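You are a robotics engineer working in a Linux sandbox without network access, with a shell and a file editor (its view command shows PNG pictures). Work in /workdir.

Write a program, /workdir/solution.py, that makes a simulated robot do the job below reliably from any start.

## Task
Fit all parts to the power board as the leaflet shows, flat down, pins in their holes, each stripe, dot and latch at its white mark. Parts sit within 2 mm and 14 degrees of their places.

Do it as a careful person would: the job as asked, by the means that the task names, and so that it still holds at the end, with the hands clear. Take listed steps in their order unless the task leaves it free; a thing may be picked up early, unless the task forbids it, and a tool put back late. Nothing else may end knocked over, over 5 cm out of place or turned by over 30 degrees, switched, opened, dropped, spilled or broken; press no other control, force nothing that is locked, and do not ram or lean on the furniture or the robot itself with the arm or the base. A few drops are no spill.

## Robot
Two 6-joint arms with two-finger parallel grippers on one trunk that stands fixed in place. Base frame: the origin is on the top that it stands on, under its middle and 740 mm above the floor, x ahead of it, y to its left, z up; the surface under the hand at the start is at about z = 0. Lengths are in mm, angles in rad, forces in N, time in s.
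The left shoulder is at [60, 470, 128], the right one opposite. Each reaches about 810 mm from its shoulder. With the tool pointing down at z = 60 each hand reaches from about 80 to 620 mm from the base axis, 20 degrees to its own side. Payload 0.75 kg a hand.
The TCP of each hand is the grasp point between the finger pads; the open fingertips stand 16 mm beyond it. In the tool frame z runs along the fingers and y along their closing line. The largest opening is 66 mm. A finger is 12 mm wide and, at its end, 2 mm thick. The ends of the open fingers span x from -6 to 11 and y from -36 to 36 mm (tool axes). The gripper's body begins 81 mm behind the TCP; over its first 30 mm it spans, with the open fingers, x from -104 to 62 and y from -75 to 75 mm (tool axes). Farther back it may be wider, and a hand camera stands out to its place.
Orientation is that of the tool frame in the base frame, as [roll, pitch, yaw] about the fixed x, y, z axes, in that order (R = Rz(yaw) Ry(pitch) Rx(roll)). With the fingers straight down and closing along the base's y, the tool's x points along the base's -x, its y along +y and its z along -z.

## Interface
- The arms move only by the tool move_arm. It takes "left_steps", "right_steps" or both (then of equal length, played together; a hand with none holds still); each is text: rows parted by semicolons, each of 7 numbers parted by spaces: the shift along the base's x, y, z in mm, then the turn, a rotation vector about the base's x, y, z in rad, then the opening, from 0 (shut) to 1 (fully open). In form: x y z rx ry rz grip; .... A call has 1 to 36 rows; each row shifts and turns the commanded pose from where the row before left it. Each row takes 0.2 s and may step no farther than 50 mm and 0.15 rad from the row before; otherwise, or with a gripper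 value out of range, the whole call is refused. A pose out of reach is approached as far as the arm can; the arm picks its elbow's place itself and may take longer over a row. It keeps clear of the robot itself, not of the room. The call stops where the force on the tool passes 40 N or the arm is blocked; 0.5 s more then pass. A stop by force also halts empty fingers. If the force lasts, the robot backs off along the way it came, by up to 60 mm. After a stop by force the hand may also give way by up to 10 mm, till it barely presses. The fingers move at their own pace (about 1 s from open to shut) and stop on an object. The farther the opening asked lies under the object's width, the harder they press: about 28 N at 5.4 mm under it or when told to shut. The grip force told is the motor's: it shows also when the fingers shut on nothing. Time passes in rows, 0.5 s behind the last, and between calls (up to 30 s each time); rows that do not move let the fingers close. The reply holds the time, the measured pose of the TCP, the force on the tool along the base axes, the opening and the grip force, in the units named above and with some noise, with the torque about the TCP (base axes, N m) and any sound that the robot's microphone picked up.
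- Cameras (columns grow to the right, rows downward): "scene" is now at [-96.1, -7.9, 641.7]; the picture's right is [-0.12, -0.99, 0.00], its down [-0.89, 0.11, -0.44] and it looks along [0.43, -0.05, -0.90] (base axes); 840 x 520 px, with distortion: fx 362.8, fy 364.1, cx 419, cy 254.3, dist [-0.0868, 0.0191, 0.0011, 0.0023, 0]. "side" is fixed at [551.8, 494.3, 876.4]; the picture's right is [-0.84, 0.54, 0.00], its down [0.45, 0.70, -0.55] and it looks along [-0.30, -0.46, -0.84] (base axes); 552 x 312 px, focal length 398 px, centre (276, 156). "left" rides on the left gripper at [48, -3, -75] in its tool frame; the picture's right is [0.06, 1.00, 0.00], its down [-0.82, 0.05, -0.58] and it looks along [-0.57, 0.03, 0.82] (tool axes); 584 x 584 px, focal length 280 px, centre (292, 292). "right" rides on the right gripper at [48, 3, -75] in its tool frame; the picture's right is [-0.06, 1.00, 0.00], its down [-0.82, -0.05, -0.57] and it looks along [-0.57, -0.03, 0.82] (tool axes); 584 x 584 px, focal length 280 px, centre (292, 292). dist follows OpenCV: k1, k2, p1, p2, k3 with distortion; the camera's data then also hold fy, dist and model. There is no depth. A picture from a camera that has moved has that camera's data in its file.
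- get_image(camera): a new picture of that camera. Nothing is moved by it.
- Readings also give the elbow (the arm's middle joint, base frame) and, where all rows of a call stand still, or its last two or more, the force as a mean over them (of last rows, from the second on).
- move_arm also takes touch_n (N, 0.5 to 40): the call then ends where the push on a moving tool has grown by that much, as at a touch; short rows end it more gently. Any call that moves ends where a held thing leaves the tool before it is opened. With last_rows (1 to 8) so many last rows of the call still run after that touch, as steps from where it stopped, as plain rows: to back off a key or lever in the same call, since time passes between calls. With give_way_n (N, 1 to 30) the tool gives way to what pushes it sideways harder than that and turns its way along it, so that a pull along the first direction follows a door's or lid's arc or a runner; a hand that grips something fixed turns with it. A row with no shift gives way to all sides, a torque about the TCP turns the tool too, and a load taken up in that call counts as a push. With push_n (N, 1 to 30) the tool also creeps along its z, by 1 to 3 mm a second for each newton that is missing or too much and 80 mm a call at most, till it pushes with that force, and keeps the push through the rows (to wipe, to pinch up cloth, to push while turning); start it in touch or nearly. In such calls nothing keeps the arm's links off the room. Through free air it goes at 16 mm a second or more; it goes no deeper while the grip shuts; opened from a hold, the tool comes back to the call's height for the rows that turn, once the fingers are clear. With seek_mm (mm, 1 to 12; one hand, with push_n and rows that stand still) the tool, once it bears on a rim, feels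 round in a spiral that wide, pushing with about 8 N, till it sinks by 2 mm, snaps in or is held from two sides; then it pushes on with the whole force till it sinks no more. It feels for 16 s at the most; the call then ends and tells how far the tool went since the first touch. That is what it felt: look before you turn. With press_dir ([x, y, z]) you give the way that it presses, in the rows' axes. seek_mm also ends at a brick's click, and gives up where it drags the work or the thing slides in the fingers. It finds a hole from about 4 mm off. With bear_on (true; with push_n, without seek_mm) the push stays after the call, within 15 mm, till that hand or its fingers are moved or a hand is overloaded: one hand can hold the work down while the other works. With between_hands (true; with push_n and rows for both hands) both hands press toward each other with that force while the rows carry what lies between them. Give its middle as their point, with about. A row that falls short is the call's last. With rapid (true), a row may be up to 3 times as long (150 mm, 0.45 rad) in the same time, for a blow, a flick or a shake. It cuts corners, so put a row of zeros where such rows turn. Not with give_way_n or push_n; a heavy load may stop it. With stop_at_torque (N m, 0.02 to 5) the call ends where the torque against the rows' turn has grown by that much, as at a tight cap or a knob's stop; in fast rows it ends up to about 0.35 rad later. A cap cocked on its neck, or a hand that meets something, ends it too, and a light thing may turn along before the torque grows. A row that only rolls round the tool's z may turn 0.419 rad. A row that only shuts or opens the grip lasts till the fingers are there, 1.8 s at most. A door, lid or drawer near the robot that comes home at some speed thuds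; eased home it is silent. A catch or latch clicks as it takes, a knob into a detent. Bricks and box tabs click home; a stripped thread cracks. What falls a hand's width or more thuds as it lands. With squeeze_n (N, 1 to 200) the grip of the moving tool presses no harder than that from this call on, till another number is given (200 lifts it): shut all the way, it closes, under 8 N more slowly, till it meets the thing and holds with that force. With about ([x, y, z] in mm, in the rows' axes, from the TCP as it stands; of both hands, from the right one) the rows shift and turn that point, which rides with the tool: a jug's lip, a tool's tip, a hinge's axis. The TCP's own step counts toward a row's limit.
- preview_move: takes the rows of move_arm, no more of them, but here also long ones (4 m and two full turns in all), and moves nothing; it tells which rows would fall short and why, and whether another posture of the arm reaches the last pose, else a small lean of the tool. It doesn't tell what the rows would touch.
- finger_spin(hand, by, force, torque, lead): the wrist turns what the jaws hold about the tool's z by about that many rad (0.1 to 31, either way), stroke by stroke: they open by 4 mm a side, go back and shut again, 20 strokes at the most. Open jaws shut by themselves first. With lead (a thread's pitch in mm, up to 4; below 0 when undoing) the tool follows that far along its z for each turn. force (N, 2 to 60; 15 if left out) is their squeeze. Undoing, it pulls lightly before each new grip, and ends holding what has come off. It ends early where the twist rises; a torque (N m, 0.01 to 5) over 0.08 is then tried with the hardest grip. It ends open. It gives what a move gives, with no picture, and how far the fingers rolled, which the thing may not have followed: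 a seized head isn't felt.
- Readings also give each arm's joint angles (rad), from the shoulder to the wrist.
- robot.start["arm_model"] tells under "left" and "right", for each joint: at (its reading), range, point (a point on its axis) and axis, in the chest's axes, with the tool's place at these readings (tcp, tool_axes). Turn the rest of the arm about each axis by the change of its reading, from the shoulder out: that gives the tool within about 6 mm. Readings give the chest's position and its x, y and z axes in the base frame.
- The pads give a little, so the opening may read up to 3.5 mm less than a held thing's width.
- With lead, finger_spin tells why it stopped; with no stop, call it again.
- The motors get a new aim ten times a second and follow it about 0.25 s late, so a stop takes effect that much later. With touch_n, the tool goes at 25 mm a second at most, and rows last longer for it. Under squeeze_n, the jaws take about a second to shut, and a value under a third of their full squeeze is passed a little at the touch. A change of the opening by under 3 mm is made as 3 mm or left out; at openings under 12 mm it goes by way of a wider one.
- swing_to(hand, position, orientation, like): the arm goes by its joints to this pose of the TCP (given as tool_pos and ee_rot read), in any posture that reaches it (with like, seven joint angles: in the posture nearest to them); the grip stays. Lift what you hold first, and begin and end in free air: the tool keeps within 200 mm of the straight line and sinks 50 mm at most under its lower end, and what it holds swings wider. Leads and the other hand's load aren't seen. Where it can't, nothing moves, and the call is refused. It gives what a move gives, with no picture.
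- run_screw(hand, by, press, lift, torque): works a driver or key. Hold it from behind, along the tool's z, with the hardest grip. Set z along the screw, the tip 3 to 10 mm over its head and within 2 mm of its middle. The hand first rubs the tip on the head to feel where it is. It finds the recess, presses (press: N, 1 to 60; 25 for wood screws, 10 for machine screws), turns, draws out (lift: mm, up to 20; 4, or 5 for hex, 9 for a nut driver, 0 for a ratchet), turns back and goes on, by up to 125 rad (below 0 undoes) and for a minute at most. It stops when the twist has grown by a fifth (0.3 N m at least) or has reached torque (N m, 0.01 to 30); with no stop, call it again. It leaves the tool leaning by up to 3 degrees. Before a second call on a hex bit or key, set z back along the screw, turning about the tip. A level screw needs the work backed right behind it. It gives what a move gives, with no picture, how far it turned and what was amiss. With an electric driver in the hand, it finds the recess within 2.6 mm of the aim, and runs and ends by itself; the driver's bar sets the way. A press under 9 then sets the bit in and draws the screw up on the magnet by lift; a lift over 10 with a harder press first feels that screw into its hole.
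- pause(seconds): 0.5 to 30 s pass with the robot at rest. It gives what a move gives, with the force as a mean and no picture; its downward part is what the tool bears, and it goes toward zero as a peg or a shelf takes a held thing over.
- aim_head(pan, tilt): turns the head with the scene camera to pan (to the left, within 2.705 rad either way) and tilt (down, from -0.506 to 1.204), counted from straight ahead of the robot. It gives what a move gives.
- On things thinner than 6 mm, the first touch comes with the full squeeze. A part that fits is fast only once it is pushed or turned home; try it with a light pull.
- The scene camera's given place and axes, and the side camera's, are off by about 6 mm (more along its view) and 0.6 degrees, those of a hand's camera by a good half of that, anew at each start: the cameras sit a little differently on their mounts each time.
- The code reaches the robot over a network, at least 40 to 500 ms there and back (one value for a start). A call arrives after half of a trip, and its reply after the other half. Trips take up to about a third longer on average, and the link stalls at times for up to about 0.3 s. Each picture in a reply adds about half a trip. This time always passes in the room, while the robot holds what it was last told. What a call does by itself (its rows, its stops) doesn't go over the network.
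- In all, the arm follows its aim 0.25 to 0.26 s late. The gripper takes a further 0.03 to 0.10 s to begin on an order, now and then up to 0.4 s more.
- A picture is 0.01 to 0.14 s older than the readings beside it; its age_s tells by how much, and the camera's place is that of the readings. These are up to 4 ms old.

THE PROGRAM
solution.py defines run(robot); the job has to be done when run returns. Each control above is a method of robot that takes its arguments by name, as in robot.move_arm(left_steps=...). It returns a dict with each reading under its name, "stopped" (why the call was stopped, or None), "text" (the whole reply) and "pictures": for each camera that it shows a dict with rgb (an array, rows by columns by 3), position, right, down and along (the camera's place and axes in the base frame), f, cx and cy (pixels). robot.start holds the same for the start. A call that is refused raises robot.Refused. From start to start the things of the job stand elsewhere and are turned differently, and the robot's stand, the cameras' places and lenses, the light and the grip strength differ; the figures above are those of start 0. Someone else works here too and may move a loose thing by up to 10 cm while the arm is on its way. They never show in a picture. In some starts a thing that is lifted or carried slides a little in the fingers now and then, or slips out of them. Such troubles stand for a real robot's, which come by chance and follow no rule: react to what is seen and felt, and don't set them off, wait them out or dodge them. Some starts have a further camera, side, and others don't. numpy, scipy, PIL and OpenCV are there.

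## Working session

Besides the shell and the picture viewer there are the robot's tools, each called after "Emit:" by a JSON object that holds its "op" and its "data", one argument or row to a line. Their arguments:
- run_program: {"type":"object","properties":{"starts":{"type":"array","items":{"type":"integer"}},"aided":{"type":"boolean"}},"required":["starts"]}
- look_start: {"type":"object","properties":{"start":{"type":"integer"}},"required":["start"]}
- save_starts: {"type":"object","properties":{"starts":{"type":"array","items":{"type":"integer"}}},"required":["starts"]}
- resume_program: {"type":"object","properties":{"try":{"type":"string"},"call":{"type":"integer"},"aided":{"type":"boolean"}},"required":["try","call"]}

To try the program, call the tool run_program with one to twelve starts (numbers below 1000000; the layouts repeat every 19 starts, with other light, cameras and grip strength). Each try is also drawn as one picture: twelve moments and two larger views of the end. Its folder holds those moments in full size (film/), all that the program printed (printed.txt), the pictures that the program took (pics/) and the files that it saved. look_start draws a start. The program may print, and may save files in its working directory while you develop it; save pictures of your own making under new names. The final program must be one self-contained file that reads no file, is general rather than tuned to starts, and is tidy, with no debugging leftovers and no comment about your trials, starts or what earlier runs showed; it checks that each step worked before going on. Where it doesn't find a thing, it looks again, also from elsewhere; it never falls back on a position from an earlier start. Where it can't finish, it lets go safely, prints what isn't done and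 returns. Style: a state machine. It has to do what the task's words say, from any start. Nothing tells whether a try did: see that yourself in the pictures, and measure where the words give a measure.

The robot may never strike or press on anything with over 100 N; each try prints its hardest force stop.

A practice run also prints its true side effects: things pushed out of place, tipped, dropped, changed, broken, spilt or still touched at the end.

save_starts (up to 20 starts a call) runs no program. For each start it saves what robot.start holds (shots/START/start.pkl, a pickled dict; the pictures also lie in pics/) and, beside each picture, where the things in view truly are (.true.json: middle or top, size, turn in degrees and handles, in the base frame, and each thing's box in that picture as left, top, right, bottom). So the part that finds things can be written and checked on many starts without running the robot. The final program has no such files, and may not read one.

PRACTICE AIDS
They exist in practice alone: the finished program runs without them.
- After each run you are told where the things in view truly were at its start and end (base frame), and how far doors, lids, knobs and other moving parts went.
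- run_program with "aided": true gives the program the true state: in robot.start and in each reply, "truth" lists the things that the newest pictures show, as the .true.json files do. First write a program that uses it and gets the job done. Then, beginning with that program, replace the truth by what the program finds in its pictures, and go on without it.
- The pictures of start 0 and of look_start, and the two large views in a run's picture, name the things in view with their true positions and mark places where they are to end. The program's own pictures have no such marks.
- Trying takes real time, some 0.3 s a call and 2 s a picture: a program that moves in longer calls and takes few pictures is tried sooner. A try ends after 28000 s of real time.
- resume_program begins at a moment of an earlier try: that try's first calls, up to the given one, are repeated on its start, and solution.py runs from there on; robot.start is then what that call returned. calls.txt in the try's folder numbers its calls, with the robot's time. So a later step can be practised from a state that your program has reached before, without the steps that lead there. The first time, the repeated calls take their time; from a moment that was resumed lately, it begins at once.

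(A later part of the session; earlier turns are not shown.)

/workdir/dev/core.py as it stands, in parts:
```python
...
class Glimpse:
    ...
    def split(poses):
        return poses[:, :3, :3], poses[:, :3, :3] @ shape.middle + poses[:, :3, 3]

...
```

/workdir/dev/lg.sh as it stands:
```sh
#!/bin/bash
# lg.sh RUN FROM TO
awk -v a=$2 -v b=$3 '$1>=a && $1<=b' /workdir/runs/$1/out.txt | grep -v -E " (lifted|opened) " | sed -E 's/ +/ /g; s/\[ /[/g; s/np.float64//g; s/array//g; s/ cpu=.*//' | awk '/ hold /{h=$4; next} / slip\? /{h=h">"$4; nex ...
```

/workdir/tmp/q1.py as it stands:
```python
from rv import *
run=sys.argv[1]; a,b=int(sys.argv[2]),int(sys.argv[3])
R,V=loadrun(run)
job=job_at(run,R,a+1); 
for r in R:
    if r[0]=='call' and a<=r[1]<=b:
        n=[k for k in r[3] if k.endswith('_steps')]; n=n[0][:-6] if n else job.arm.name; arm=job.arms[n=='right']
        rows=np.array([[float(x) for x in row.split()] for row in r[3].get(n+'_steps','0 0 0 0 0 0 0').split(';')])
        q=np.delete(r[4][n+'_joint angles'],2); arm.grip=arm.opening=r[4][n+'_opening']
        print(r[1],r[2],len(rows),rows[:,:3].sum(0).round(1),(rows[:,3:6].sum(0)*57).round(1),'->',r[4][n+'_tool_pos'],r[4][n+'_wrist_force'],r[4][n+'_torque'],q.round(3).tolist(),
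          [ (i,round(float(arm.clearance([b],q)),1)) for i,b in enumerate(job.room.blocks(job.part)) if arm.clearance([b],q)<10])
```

View /workdir/tmp/a.png

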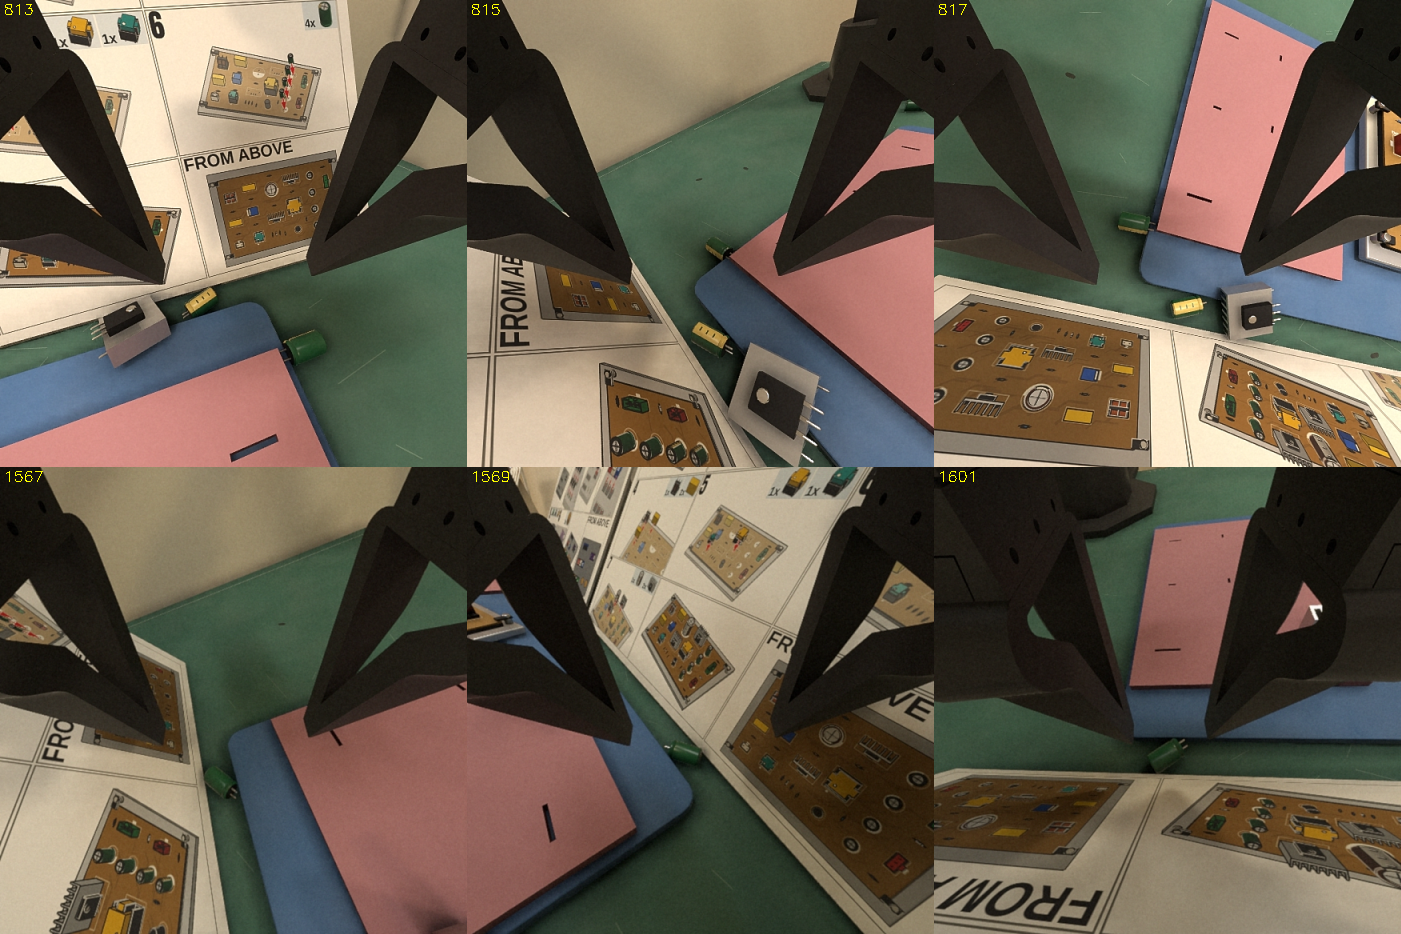

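```bash
cd /workdir; grep -a -E "found heat|examined heat" runs/025_start47/out.txt | sed -E 's/ +/ /g; s/np.float64//g; s/array//g' | cut -c1-200 | head -20; dev/lg.sh 025_start45 985 1025 | cut -c1-150; python3 - <<'E'
import re
for s in (40,42,43,45,46,47,49):
    on=False; out=[]
    for l in open(f'/workdir/runs/025_start{s}/out.txt'):
        if ' == ' in l: on=' review ' in l or ' examine ' in l and on
        if on and 'CHECK' in l:
            x=re.findall(r'-?\d+\.?\d*',l.split('tight')[1]); x=list(map(float,x))
            if max(abs(x[1]),abs(x[2]),x[3])>1.3 or max(map(abs,x[4:7]))>10 or x[0]<1.5: out.append(re.sub(' +',' ',l.strip().replace('CHECK ',''))[:75])
    print(s,*out,sep='\n   ')
E
```

```text
65 found heat sink [('heat si', (3.4), ([ 434., -165., 19.])), ('heat si', (3.1), ([391., 301., 30.]))]
1293 examined heat sink q 3.0 tilt 84 [ 434.6 -163.4 18.5] moved [ 1.6 0.3 -0.2] 1
1324 examined heat sink q 2.1 tilt 0 [ 392.6 -171.5 30.1] moved [ 0.6 -0.7 0.5] 1
1359 examined heat sink q 2.9 tilt 0 [389.7 302.4 29.8] moved [-0.2 0.2 -0.3] 1
1423 examined heat sink q 0.4 tilt 154 [295.9 20.7 41.4] moved [ 4.1 -9.8 -10.8] 179
1429 found heat sink [('heat si', (1.4), ([362., 129., 28.]))]
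1435 examined heat sink q -0.3 tilt 57 [359.5 132.8 28.9] moved [-2.9 3.5 0.9] 21
1441 found heat sink [('heat si', (2.4), ([289., 15., 39.]))]
1447 examined heat sink q 0.8 tilt 0 [294.5 25.6 39.6] moved [ 5.5 10.7 0.7] 160
1453 found heat sink []
1484 found heat sink []
1515 found heat sink []
1546 found heat sink []
1577 found heat sink []
choose examine C2 992 examined small capacitor q 3.0 tilt 2 [218.7 -277.8 24. ] moved [-2. 0.2 -0.5] 3
grasp 992 plan right cost 0.0 final open 23.6 closing [-0.7 -0.8 0. ] tilt 2
994 sight q 3.6 [0.1 -0.1 0. -0. 0.1 0. ]
996 sight q 3.4 [0. -0.1 -0. -0. 0. -0.3]
998 arrived [0.7 0.2 0.6] [-0.1 0.3 0.3] dz -0.6 [2.1 1.1 4.8]
999 sight q 2.9 [0. 0. -0. 0. -0. -0.1]
1000 STOP stopped in row 1 (right hand): the force on the tool passed its limit at 40 N (the readings are from after the stop); the commanded pose is 
1000 SETBACK grasp stopped in row 1 (right hand): the force on the tool passed its limit at 40 N (the readings are from after the stop); the commanded
recover choose resurvey 
40
   1333 C5 q 2.0 tight 1.9 [-0.6 -0.7 -0.9 1.5 1.8 78.6] [-0.6 -0.7 -0.9 1.5 1
   1333 C3 q 1.5 tight 1.3 [ 0.5 -0.2 -0.6 -2.2 -1.6 118.8] [ 0.5 -0.2 -0.6 -2
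   1333 C2 q 1.6 tight 1.4 [ 0.1 0.1 -0.5 -1.8 -3.2 117. ] [ 0.1 0.1 -0.5 -1.8
   1335 D1 q 1.0 tight 1.1 [-0.4 -0.2 0.1 0. -0.1 -0.6] [-0.4 -0.2 0.2 0. -0.6
   1337 L2 q 1.7 tight 1.2 [ 0.5 -0.8 4.8 130.2 70.1 21.3] [ 0.5 -0.8 4.8 130.
   1337 Q1 q -0.1 tight -0.2 [ 0.8 -0.1 0.1 -0.1 -0. -0.8] [ -5.3 0.7 7.9 -90.
42
   1843 C5 q 2.3 tight 1.9 [ -0.4 -0.3 -0.6 1.1 3. 116.8] [ -0.4 -0.3 -0.6 1.1
   1843 C3 q 2.1 tight 1.8 [ 0.5 0. -0.6 -0.9 -1.7 109.9] [ 0.5 0. -0.6 -0.9 -
   1845 D1 q 0.8 tight 0.8 [ 0.5 0.1 -0. 0.1 0.1 0. ] [ 0.6 0.2 -0.3 0.6 -0.4 
   1845 Q1 q 0.3 tight 0.4 [ 0.1 -0.4 -0.3 0.1 0.1 0.2] [ 0.1 -0.3 -0.5 0.1 0.
   1847 C1 q 1.8 tight 1.9 [ -1.4 0.3 0.5 8.4 1.3 115.6] [ -1.4 0.3 0.5 8.4 1.
   1884 C3 q 1.7 tight 1.5 [ 1.2 0.1 -1.1 -2.9 -4.9 176.9] [ 1.2 0.1 -1.1 -2.9
   1888 D1 q 0.8 tight 0.9 [ 1. -0.1 -0.1 0.1 -0.1 0.3] [ 0.9 -0.1 -0.3 0.3 -0
   1888 L2 q 1.3 tight 0.8 [-1.9 -0.6 -0.2 16.6 16.8 76.4] [-1.9 -0.6 -0.2 16.
   1924 C1 q 1.4 tight 1.4 [ 0.1 0.1 0. -0.1 0. -4.6] [ 0.2 -0.3 0.4 -0.5 -0.2
43
   1621 C4 q 1.2 tight 1.3 [ -0.7 -0.5 -1.4 -0.5 0.4 -69.8] [ -0.7 -0.5 -1.4 -
   1621 D1 q 0.1 tight 0.7 [ 0.1 0.5 0. -0. 0. -0.5] [ 2. 7.8 -1.5 -87.7 -4.7 
   1623 L2 q 1.1 tight 0.9 [ 0.2 -0.4 -0. -0. -0. -0.3] [-0.4 -0.4 -0.7 3.1 3.
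   1623 Q1 q -0.0 tight -0.1 [ 0.6 -0.3 -0.1 0. -0.1 0.6] [ -5.7 3.1 4.2 -31. 
   1650 C4 q 1.7 tight 1.5 [ -0.8 -0.7 -1.3 1.3 2.2 139.5] [ -0.8 -0.7 -1.3 1.
   1650 C5 q 1.9 tight 1.1 [-1.1 -0.1 -1.6 1.8 2.8 98.6] [-1.1 -0.1 -1.6 1.8 2
   1652 D1 q 1.1 tight 1.2 [ 0.2 0.5 -0.1 -0.1 0.1 -0.2] [ 0.1 0.4 -0.4 -0.4 0
   1654 L2 q 1.1 tight 1.1 [-0.2 -0.4 -0. -0. -0. -0.2] [ -0.2 -0.4 -0.2 -0.6 
   1656 Q1 q 0.4 tight 0.5 [ 0.1 -0.2 -0.1 0. -0.1 0.8] [ 0.3 -0.2 -0.2 0.1 -0
   1676 C3 q 1.7 tight 1.3 [ -0.2 -0.5 -1.1 0. 1.2 -126.7] [ -0.2 -0.5 -1.1 0.
   1680 C2 q 2.0 tight 1.6 [ -0.2 0.5 -1.4 -0.6 -1.1 109.6] [ -0.2 0.5 -1.4 -0
   1684 D1 q 0.6 tight 0.7 [ 0.2 0.2 -0.1 0. 0. -0.3] [ 0.1 0.3 -0.5 0. -0.2 -
   1684 L2 q 0.6 tight 0.7 [-0.2 -0.4 -0. -0. -0. 0. ] [-0.3 -0.4 -0.2 -0.9 -1
   1686 Q1 q -0.1 tight -0.3 [ 0.4 -0.2 -0.1 0. -0. 1. ] [ 0.6 1. 9.5 -24.2 -3
45
   1653 C5 q 2.0 tight 1.8 [ -0.7 -0.5 -1.4 1.9 1.6 135.6] [ -0.7 -0.5 -1.4 1.
   1655 C4 q 1.5 tight 1.4 [ -0.3 0.2 -1. -0.4 1. 138.9] [ -0.3 0.2 -1. -0.4 1
   1657 C2 q 1.2 tight 1.1 [ 0.3 0.8 -0. -0. 0. 3.5] [ 0.4 0.5 -1.4 -0.4 -1.4 
   1657 D1 q 1.0 tight 0.7 [ 0.7 0.2 -0.3 0.7 -4.5 -0.1] [ 0.7 0.2 -0.3 0.7 -4
   1663 C1 q 1.1 tight 1.3 [-0.2 0.6 -0.1 -0. 0.1 1.6] [-0.1 0.6 -0.4 -0.2 -0.
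   1663 Q1 q 0.9 tight 1.0 [-0.3 0.7 0. -0. -0. 0.8] [ 0. 0.7 0.2 -0.1 -1.9 0.
   1688 C3 q 1.2 tight 1.4 [ 0.4 0.1 -0. 0. -0. 2. ] [ 0.7 0.7 -0.3 2.7 -2.9 3
   1692 C2 q 1.4 tight 1.3 [ 0.4 0.2 -0.5 0.8 -1.1 163.9] [ 0.4 0.2 -0.5 0.8 -
   1694 D1 q 0.7 tight 0.7 [ 0.1 -0.4 0. 0. -0. -0.4] [ 0.1 -0.4 0.5 -0. 0.3 -
   1698 L2 q 0.8 tight 1.0 [-0.1 -0.4 0. 0. 0. -0.1] [ 0. -0.5 0.3 -1.6 -0.2 -
46
   2144 C4 q 2.1 tight 2.0 [-0.6 -1.2 -1.8 -3.3 7.6 75.1] [-0.6 -1.2 -1.8 -3.3
   2150 Q1 q 0.3 tight 0.4 [ 0.2 -0.3 -0.1 -0.1 -0.1 0.6] [ 0.2 -0.3 -0. -0.7 
   2150 C5 q 2.0 tight 1.8 [ 0.1 -0.5 -0.5 1.6 -1.3 72.6] [ 0.1 -0.5 -0.5 1.6 
47
   1395 D1 q 0.2 tight 0.9 [-0.3 -0.1 0. 0.1 0. -0.2] [ 0.2 -0.9 6.9 52.5 1.1 
   1397 L2 q 2.5 tight 1.4 [-4.6 1.3 9.2 -4.1 -7.8 15.5] [-4.6 1.3 9.2 -4.1 -7
   1397 C1 q 0.8 tight 0.9 [ 0.2 -0.1 0.1 -0. 0. -4.4] [ 0.2 -0.2 0.3 -0. 0.2 
   1397 Q1 q 0.5 tight -0.2 [ -3.1 5.3 12. -24. -32.1 31.1] [ -3.1 5.3 12. -24
49
   1620 D1 q 1.1 tight 1.2 [ 0.4 0.2 0. -0. -0. -0.1] [ 0.4 0.2 0. -0.1 -0.2 -
   1620 L2 q 2.6 tight 2.1 [-0.5 0.8 0.7 13.5 -3.7 74.1] [-0.5 0.8 0.7 13.5 -3
   1620 Q1 q 0.9 tight 0.9 [-0.3 0.4 0. -0.1 -0. 0. ] [-0.3 0.3 0.1 -0.3 -0.2 
   1641 C3 q 1.4 tight 1.3 [ 0.6 0.3 -0.4 0.7 -5.1 118.8] [ 0.6 0.3 -0.4 0.7 -
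   1643 C2 q 1.6 tight 1.0 [ 0.6 -0.3 0.6 1.5 -0.5 156.1] [ 0.6 -0.3 0.6 1.5 -
   1645 D1 q 1.1 tight 1.3 [ 0.7 0.1 -0. 0.1 -0. 0.2] [ 0.8 0.2 -0.1 0.3 -0.1 
   1647 L2 q 0.4 tight 0.2 [ 0.3 -0.2 -0. 0. 0. 0.2] [ 0.3 -0.3 -0.1 -1.3 1. -
   1649 Q1 q 1.1 tight 0.6 [ -0.5 16.2 8.1 -38.4 -152.4 72.8] [ -0.5 16.2 8.1 
```

```bash
cd /workdir; cat src/55_survey.py | sed -n '1,170p'
```

```text
# ---------------------------------------------------------------- finding the station and the parts

def balance(views, board):
    """The gains that give the board its usual brown in one camera's views."""
    points = carry(board, np.transpose(grid(np.arange(-110, 111, 7), np.arange(-65, 66, 7), [0])))
    colours = []
    for view in views:
        pixels = view.project(points)
        x, y = pixels[view.holds(pixels)].round().astype(int).T
        colours.append(view.rgb[y, x][~finger_mask(view, 3)[y, x]])
    return BOARD_BROWN / np.median(np.vstack(colours), axis=0)


def mosaic(views, plane, half, step, measure):
    """A measure of the colours on a plane, averaged over the views by how well they show it."""
    total, weights = 0.0, 1e-3
    for view in views:
        flat, valid = view.flatten(view.rgb, plane, half, step)
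        hidden, _ = view.flatten(finger_mask(view, 6).astype(np.uint8), plane, half, step)
        ray = view.pose[:3, 3] - plane[:3, 3]
        weight = (valid & (hidden == 0)) * (250 * ray[2] / (ray @ ray)) ** 4
        total, weights = total + weight * measure(flat), weights + weight
    return (total / weights).astype(np.float32)


def find_station(views, step, angles):
    """The pose at which the two foams cover most of the pink in the views, and the share that is pink."""
    plane, half, pink = pose(p=(330, 0, FOAM_Z)), np.array([300, 460]), 0.0
    is_pink = likelihood('foam') > sum(likelihood(colour) for colour in ('table', 'mat', 'paper', 'board', 'cloth'))
    for view in views:
        votes = np.where(is_pink[tone_bins(view.rgb * view.gain)], 1, -1) * ~finger_mask(view, 3)
        flat, valid = view.flatten(votes.astype(np.float32), plane, half, step)
        pink = pink + flat * valid
    pink, best = pink.clip(-1, 1), (-np.inf, None)
    middle, size, apart = half / step, 2 * np.round(np.array(FOAM_HALF) / step).astype(int) + 1, round(FOAM_Y / step)
    for angle in angles:
        turned = cv2.warpAffine(pink, cv2.getRotationMatrix2D(middle, math.degrees(angle), 1), pink.shape[::-1])
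        cover = cv2.blur(turned, size, borderType=cv2.BORDER_CONSTANT)
        _, score, _, at = cv2.minMaxLoc(cover[2 * apart:] + cover[:-2 * apart])
        if score > best[0]:
            shift = (np.add(at, (0, apart)) - middle) * step - (FOAM_X, 0)
            best = score, plane @ pose(rz(angle)) @ pose(p=(*shift, -FOAM_Z))
    return best[1], best[0] / 4 + 0.5


# The slits that the left and the right foam have for pins, each by its middle and its extent.
SLITS = {
    1: [(-85, 54, 0, 8), (0, 54, 22.5, 0), (85, 56.5, 26, 0), (85, 49.5, 11, 0), (-85, 0, 22.5, 0), (-5, 0, 0, 13),
        (5, 0, 0, 13), (85, 0, 0, 10), (-83, -49, 10, 0), (-7, -54, 0, 10), (7, -54, 0, 10), (73, -54, 0, 20),
        (97, -54, 0, 15)],
    -1: [(-85, 54, 0, 6), (0, 54, 0, 5), (87.5, 54, 0, 26), (80.5, 54, 0, 11), (-85, 0, 5, 0), (0, 0, 5, 0),
         (-85, -54, 0, 12), (0, -54, 0, 5), (85, -54, 0, 18)],
}


def find_slits(views, station, side):
    """The slits of one foam, laid over the dark lines in the views, as blocks with their x along them."""
    plane, step = station @ pose(p=(FOAM_X, side * FOAM_Y, FOAM_Z)), 0.5
    dark = mosaic(views, plane, FOAM_HALF, step, lambda flat: (1 - flat / (cv2.medianBlur(flat, 21) + 1.0))[..., 0].clip(0))
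    dark = cv2.GaussianBlur(dark, (0, 0), 1.5)
    points = np.array([(x + t * dx, y + t * dy, 0) for x, y, dx, dy in SLITS[side] for t in np.linspace(-0.5, 0.5, 7)])
    best = pose()
    for reach in (8, 1.5, 0.4):
        x, y, angle = grid(*[np.linspace(-reach, reach, 17)] * 3)
        trials = best @ pose(rz(angle / 300), np.c_[x, y, 0 * x])
        pixels = ((carry(trials, points)[..., :2] + FOAM_HALF) / step).astype(np.float32)
        best = trials[cv2.remap(dark, pixels, None, cv2.INTER_CUBIC).sum(1).argmax()]
    note('slits', best[:2, 3], '%.2f' % np.degrees(yaw_of(best)), '%.2f' % cv2.remap(dark, pixels, None, cv2.INTER_CUBIC).mean(1).max()) #D
    return [Block(plane @ best @ pose(rz(math.atan2(dy, dx)), (x, y, 0)), ((dx + dy) / 2 + 1.2, 1.2, 4))
            for x, y, dx, dy in SLITS[side]]


@functools.cache
def likelihood_of(shape):
    """How often a kind of part shows each tone."""
    shares = np.bincount(shape.paint, shape.areas) / shape.areas.sum()
    return sum(share * likelihood(colour) for share, colour in zip(shares, shape.colours))


# The kinds in the order in which they are sought, the large and the striking first; the last four look alike.
KINDS = ['large transformer', 'relay', 'backlight connector', 'small transformer', 'bulk capacitor', 'line choke',
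         'heat sink', 'film capacitor', 'output connector', 'mains connector', 'drum choke', 'small capacitor']
ALIKE = KINDS[-4:]


def identify(views, shape, centre, slack, floor, rng, guesses=(), rivals=True):
    """The part that lies near centre: of this kind, unless one that looks alike fits better."""
    best = locate(views, shape, centre, slack, floor, rng, guesses)
    if rivals and shape.kind in ALIKE and best.quality > 1:
        for rival in [shapes()[kind] for kind in ALIKE if kind != shape.kind]:
            fit = locate(views, rival, carry(best.pose, shape.middle), 3, floor, rng)
            if fit.score > best.score:
                shape, best = rival, fit
    return Part(shape, best.pose, best.quality)


def views_of(views, point, radius, count=4):
    """The views that show this point best, each from another side."""
    ranked, rim = [], point + radius * np.r_[np.eye(3), -np.eye(3)]
    for view in views:
        pixels, ray = view.project(rim), view.pose[:3, 3] - point
        if view.holds(pixels).all() and ray[2] > 0.45 * norm(ray):
            x, y = pixels.astype(int).T
            if finger_mask(view, 3)[y, x].sum() < 2:
                ranked.append((norm(ray), view))
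    chosen = []
    while ranked and len(chosen) < count:
        sides = np.array([unit(view.pose[:3, 3] - point) for view in chosen] + [-EZ])
        costs = [distance * (1 + (sides @ unit(view.pose[:3, 3] - point)).max().clip(0) ** 8)
                 for distance, view in ranked]
        chosen.append(ranked.pop(int(np.argmin(costs)))[1])
    return chosen


class Chart:
    """The tones that some views show just above the floors of the work area."""
    STEP, HEIGHT = 2.0, 6.0

    def __init__(self, room, views):
        self.room, self.views = room, views
        x, y = np.meshgrid(np.arange(-32, 580, self.STEP), np.arange(-540, 500, self.STEP))
        self.points = np.stack([x, y, 0 * x], -1)
        self.points[..., 2] = room.floor_at(self.points) + self.HEIGHT
        self.free = np.min([block.distance(self.points) for block in room.fixtures()], axis=0) > 1
        self.layers = []
        for view in views:
            pixels = view.project(self.points).astype(np.float32)
            open_ = cv2.remap((~finger_mask(view, 4)).astype(np.uint8), pixels, None, cv2.INTER_NEAREST)
            rays = view.pose[:3, 3] - self.points
            weight = open_ * self.free * ((rays[..., 2] / lengths(rays) - 0.45).clip(0) * 300 / lengths(rays))
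            rgb = cv2.remap(cv2.GaussianBlur(view.rgb, (0, 0), 0.6), pixels, None, cv2.INTER_LINEAR) * view.gain
            seen = rgb[weight > 0]
            other = 0.6 * tone_shares(seen) + 0.2 * tone_shares(seen[::3, None] * [[0.8], [0.62]]) + 0.2 * backdrop()
            self.layers.append((tone_bins(seen), other + 4e-6, weight > 0, weight[weight > 0].astype(np.float32)))

    def spots(self, shape, known):
        """The places outside the known blocks that look most like this kind of part, the best first."""
        votes, weights = np.zeros(self.free.shape, np.float32), np.full(self.free.shape, 0.1, np.float32)
        for bins, other, where, weight in self.layers:
            votes[where] += weight * (np.log((likelihood_of(shape)[bins] + 2e-6) / other[bins]).clip(-2, 4) + 2)
            weights[where] += weight
        votes *= clearance(known, self.points[..., None, :]) > 3
        votes = cv2.GaussianBlur(votes / weights, (0, 0), 0.3 * shape.radius / self.STEP)
        reach = round((shape.radius + 10) / self.STEP)
        ring = cv2.circle(np.zeros((2 * reach + 1,) * 2, np.uint8), (reach, reach), reach, 1)
        votes -= 0.3 * cv2.dilate(votes, ring)
        peaks = (votes == cv2.dilate(votes, np.ones((11, 11), np.uint8))) & (votes > 0.3)
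        return self.points[peaks][np.argsort(-votes[peaks])]

    def find(self, shape, count, known, rng):
        """As many as count parts of this kind outside the known blocks, and others that were met on the way."""
        found = []
        for rank, spot in enumerate(self.spots(shape, known)[:count + 7]):
            views, centre = views_of(self.views, spot, shape.radius), spot + (np.median(shape.size) / 2 - self.HEIGHT) * EZ
            least = 3.1 if rank < count + 2 else 2.2
            if views and sum(part.shape is shape and part.quality > least for part in found) < count:
                part = identify(views, shape, centre, 8, self.room.floor_round(spot), rng)
                if (part.quality > max(part.shape.poor - 0.7, 1 if part.shape is shape else 2)
                        and views_of(views, part.middle, shape.radius / 2) and clearance(known, part.middle[None]) > 2):
                    found.append(part)
        kept = []
        for part in sorted(found, key=lambda part: -part.quality):
            if all(norm(part.middle - other.middle) > shape.radius for other in kept):
                kept.append(part)
        return [part for part in kept if part.shape is shape][:count] + [p for p in kept if p.shape is not shape]
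```

```bash
cd /workdir/dev; export PYTHONPATH=.:$PYTHONPATH; python3 ../tmp/q1.py 025_start45 996 1004 | cut -c1-200; awk '$1>=1000 && $1<=1075' ../runs/025_start45/out.txt | sed -E 's/ +/ /g' | grep -E "==|draw|moved|shut|arrived" | cut -c1-110 | head -30; python3 ../tmp/q1.py 025_start43 1560 1566 | cut -c1-230; ./lg.sh 025_start49 1385 1480 | cut -c1-110 | grep -v sight | awk 'NR<14 || /\] \[.* [4-9]\.[0-9]*\] q|SETB|in after|carry/' | head -40
```

```text
997 move_arm 3 [ -0.6   1.2 -10.2] [0. 0. 0.] -> [222.8, -276.9, 46.6] [0.7, -0.6, 4.1] [-0.19, 0.09, 0.05] [0.857, -0.145, 2.391, 0.023, 0.883, 0.044] []
998 move_arm 2 [-0.2  0.2 -5.9] [0. 0. 0.] -> [222.4, -276.8, 40.0] [2.1, 1.1, 4.8] [-0.19, 0.07, 0.05] [0.859, -0.129, 2.402, 0.023, 0.857, 0.044] [(2, 9.7)]
1000 move_arm 1 [0. 0. 0.] [0. 0. 0.] -> [222.4, -276.1, 40.4] [-1.3, -0.5, 0.4] [0.05, 0.01, -0.03] [0.859, -0.131, 2.402, 0.024, 0.853, 0.052] []
1001 pause 1 [0. 0. 0.] [0. 0. 0.] -> [222.5, -276.1, 40.4] [-0.1, 0.1, 1.1] [0.01, 0.0, -0.01] [0.859, -0.131, 2.402, 0.023, 0.853, 0.052] []
1002 move_arm 5 [ 4.   0.7 48.8] [ 1.1 -1.2 -0.4] -> [223.3, -276.5, 82.0] [-0.2, 0.4, -5.3] [0.15, -0.1, 0.0] [0.859, -0.227, 2.33, 0.017, 1.019, 0.059] []
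1003 move_arm 14 [216.4 196.   89.2] [ 13.4  25.1 -88.9] -> [441.2, -77.9, 173.4] [-11.0, -7.6, -3.7] [-0.04, -0.02, -0.04] [0.672, 0.599, 0.915, 0.354, 1.501, 1.48] []
1000 == recover C2 t=1860 cpu=101 real=4484
1002 == choose C2 t=1863 cpu=101 real=4489
1002 == resurvey C2 t=1863 cpu=101 real=4489
1031 station moved [-1. -1. 0.]
1033 == survey C2 t=1900 cpu=102 real=4530
1033 == choose C2 t=1900 cpu=103 real=4531
1033 == examine C2 t=1900 cpu=103 real=4531
1040 examined small capacitor q 3.6 tilt 89 [ 190. -291.3 20.2] moved [-27.9 -12.4 -3.8] 90
1040 == grasp C2 t=1914 cpu=104 real=4544
1046 arrived [1. 1.2 0.1] [-0.2 0.1 0.4] dz -0.2 [1.5 0. 5.1]
1048 shut 24.4 of 26.0 24.4
1048 == draw_out C2 t=1927 cpu=105 real=4557
1049 draw 6.9 [-0.1 0.5 -6.8] 24.4
1049 == lift C2 t=1928 cpu=105 real=4560
1051 == carry C2 t=1929 cpu=105 real=4562
1052 == set_down C2 t=1936 cpu=105 real=4568
1061 == choose C2 t=1945 cpu=105 real=4584
1061 == examine C2 t=1945 cpu=105 real=4584
1067 examined small capacitor q 3.9 tilt 90 [ 262.6 -227.6 20.4] moved [-0.5 -3.1 0. ] 24
1067 == grasp C2 t=1954 cpu=106 real=4597
1074 arrived [ 1.3 -0.6 0.8] [-0.1 0.3 -0.4] dz -1.5 [-5.6 -4.5 4.2]
1560 move_arm 3 [ 2.9 -6.2 24.3] [-2.4 -1.   0.2] -> [303.3, 158.7, 44.8] [-0.1, 0.9, -5.9] [-0.15, 0.09, -0.17] [1.255, 0.22, 2.189, -1.159, 0.826, -1.093] [(3, 8.7)]
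1561 move_arm 4 [-0.6  1.4 30.2] [ 0.2  0.  -0.1] -> [302.8, 160.5, 75.4] [0.0, 0.7, -5.0] [-0.16, 0.08, -0.2] [1.255, 0.14, 2.168, -1.079, 0.871, -1.211] []
1563 move_arm 25 [139.2 106.5  -5. ] [-56.1  55.3  89.2] -> [268.2, 198.9, 150.2] [2.6, -6.7, -1.4] [-0.13, 0.02, -0.2] [1.337, -0.152, 2.227, -0.93, 1.058, -1.405] []
1564 pause 1 [0. 0. 0.] [0. 0. 0.] -> [267.6, 200.2, 149.4] [2.9, -6.2, -0.8] [-0.17, 0.1, -0.13] [1.337, -0.152, 2.231, -0.93, 1.059, -1.405] []
1566 move_arm 20 [173.1  63.6 -73.8] [-56.   57.4  90.6] -> [437.2, 266.3, 86.9] [1.5, -0.3, 3.1] [-0.01, 0.13, -0.11] [0.176, 0.26, 1.913, 0.904, 1.026, -1.969] []
1385 miss [2.1 4.1 19.7 0.3 -0.5 0.3] [-9.8 -13.5 -2.6] q 2.3 28
1387 miss [0.1 3.5 5.8 -0. -0.4 0.6] [3. 4.9 2.5] q 2.4 24
1390 miss [-0. 3.3 4.1 0.1 -0.3 0.2] [0.1 2.3 1.9] q 2.4 23
1392 miss [0. 1.6 3.9 -0. -0.5 1.2] [7.6 13. 5.5] q 2.3 23
1394 miss [3.6 1.1 25.5 0.8 -1. -9.4] [0.7 1. -5.8] q 2.4 29
1396 miss [-3.5 -0.5 21.2 -0.1 -0.3 0.9] [2.6 5.1 2. ] q 1.7 29
1398 miss [-3.2 1.8 12.6 0.2 -0.4 1.1] [0.9 -0.3 3.4] q 1.8 26
1401 miss [-3.1 1. 4.2 0.2 -0.2 1.4] [-4.4 -4.2 2.4] q 2.1 21
1403 miss [0.5 1.3 4.1 0.2 0.1 0.5] [-12. -11.9 5.1] q 2.0 22
1405 miss [4.7 1.2 11.7 0.5 -0.7 20.9] [-0.5 0.2 -5. ] q 1.8 22
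1407 miss [-3.4 -6.2 14. -0.8 0.3 -0.9] [5.1 6.5 -2.9] q 2.3 29
1409 miss [-2. 0.2 22.8 0.3 -0.7 -0.7] [-6.5 -9.8 -3.1] q 2.2 27
1412 miss [-0.1 0. 3.7 1. -0.9 -1. ] [7.2 8. 11. ] q 2.4 25
1423 miss [0.5 -3.2 4. 0.8 -0.7 1.3] [8.8 8.8 8.6] q 1.9 22
1436 miss [1.5 3.3 3.9 1.2 -0.6 -0.1] [-8. -13. 6.1] q 2.2 22
1458 miss [3.7 -0.2 3.8 -0.4 -0.3 0.9] [-2.2 -1.1 5.3] q 2.3 23
1459 SETBACK insert the pins did not drop in
recover carry 1462 carry cost 2.1 final [399.4 -22.5 24. ]
insert 1464 miss [1.1 -1.6 36.8 -1. 0.2 0.7] [0.6 0.7 4.2] q 2.3 29
1471 miss [0.4 0.1 -0.2 0.4 -0. 0.2] [9.1 11.6 5.8] q 2.2 25
1471 in after 0 top 3.0 [0. 0. 0.]
```

```bash
cd /workdir; cat > tmp/t1.py <<'E'
import re,glob,collections,sys,numpy as np
S=collections.defaultdict(list); first=[]
for f in sorted(glob.glob(f'/workdir/runs/{sys.argv[1]}_start*/out.txt')):
    st=None
    for l in open(f):
        if ' == ' in l:
            w=l.split(); st=w[2]; lab=w[3]; M=[]
        elif ' miss ' in l:
            x=list(map(float,re.findall(r'-?\d+\.?\d*',l.split('miss')[1]))); M.append(x)
        elif 'in after' in l or 'SETBACK' in l and st in('insert','stand'):
            t=int(l.split('in after')[1].split()[0]) if 'in after' in l else -1
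            S[st].append((t,lab,len(M)))
            if len(M)>3: first.append((st,lab,np.hypot(*M[3][:2]),M[3][2],len(M)==4,len(M)==5,np.hypot(*M[2][:2]),M[2][2]))
for k,v in S.items():
    print(k,len(v),sorted(collections.Counter((t if t else ('0a' if n==4 else '0b')) .__str__() for t,_,n in v).items())); print('  late:',[(l,t) for t,l,n in v if t!=0])
for st in('insert','stand'):
  for lo,hi in((0,.5),(.5,.8),(.8,1.1),(1.1,1.5),(1.5,2.5),(2.5,9)):
    c=[r for r in first if r[0]==st and lo<=r[2]<hi]; print(st,lo,hi,len(c),'direct',sum(r[4] for r in c),'slide',sum(r[5] for r in c),'hover z',np.round(np.percentile([r[7] for r in c] or [0],[10,50,90]),1),'not touching',sum(r[3]>4.9 for r in c))
E
python3 tmp/t1.py 025
```

```text
stand 110 [('-1', 14), ('0a', 72), ('0b', 8), ('1', 8), ('2', 2), ('4', 4), ('5', 1), ('7', 1)]
  late: [('L2', -1), ('L2', -1), ('L2', -1), ('L2', -1), ('L2', -1), ('L2', -1), ('L2', -1), ('L2', -1), ('C3', -1), ('C3', -1), ('C3', -1), ('C3', -1), ('C3', 5), ('C3', 4), ('C2', 1), ('C2', -1), ('C2', 4), ('C2', 4), ('C2', 4), ('L2', 1), ('CN2', 1), ('CN3', 2), ('C2', 7), ('C4', 1), ('C5', -1), ('C5', 2), ('C5', 1), ('L2', 1), ('CN1', 1), ('C5', 1)]
insert 160 [('-1', 7), ('0a', 91), ('0b', 35), ('1', 8), ('2', 6), ('3', 4), ('4', 7), ('5', 1), ('6', 1)]
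  late: [('T1', 4), ('CN2', 1), ('T1', 1), ('Q1', 3), ('L2', -1), ('L2', -1), ('L2', -1), ('CN2', 1), ('K1', 1), ('T1', 2), ('D1', 4), ('K1', 3), ('L1', 4), ('CX1', 2), ('CN2', 1), ('L1', 3), ('C2', -1), ('C2', -1), ('T2', 2), ('C3', 4), ('C4', 2), ('C5', 2), ('D1', 4), ('C2', 4), ('L1', 1), ('C3', 6), ('C3', 5), ('C5', 1), ('C4', 2), ('T1', 1), ('C2', -1), ('CX2', 3), ('C2', 4), ('C1', -1)]
insert 0 0.5 51 direct 42 slide 4 hover z [6.6 7.9 9. ] not touching 0
insert 0.5 0.8 60 direct 40 slide 8 hover z [6.7 7.8 8.8] not touching 0
insert 0.8 1.1 20 direct 7 slide 8 hover z [ 6.9  8.3 11.5] not touching 1
insert 1.1 1.5 8 direct 0 slide 4 hover z [6.1 7.6 9.4] not touching 0
insert 1.5 2.5 16 direct 2 slide 8 hover z [ 5.8  8.2 15.6] not touching 3
insert 2.5 9 5 direct 0 slide 3 hover z [ 7.2  8.7 16.7] not touching 0
stand 0 0.5 18 direct 12 slide 1 hover z [6.7 8.1 8.9] not touching 0
stand 0.5 0.8 31 direct 24 slide 2 hover z [7.2 8.  9.1] not touching 0
stand 0.8 1.1 29 direct 20 slide 1 hover z [7.2 8.1 9.3] not touching 1
stand 1.1 1.5 14 direct 8 slide 1 hover z [ 6.3  7.6 12.5] not touching 0
stand 1.5 2.5 15 direct 7 slide 3 hover z [5.5 7.1 8.5] not touching 0
stand 2.5 9 3 direct 1 slide 0 hover z [4.6 4.7 6.7] not touching 0
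```

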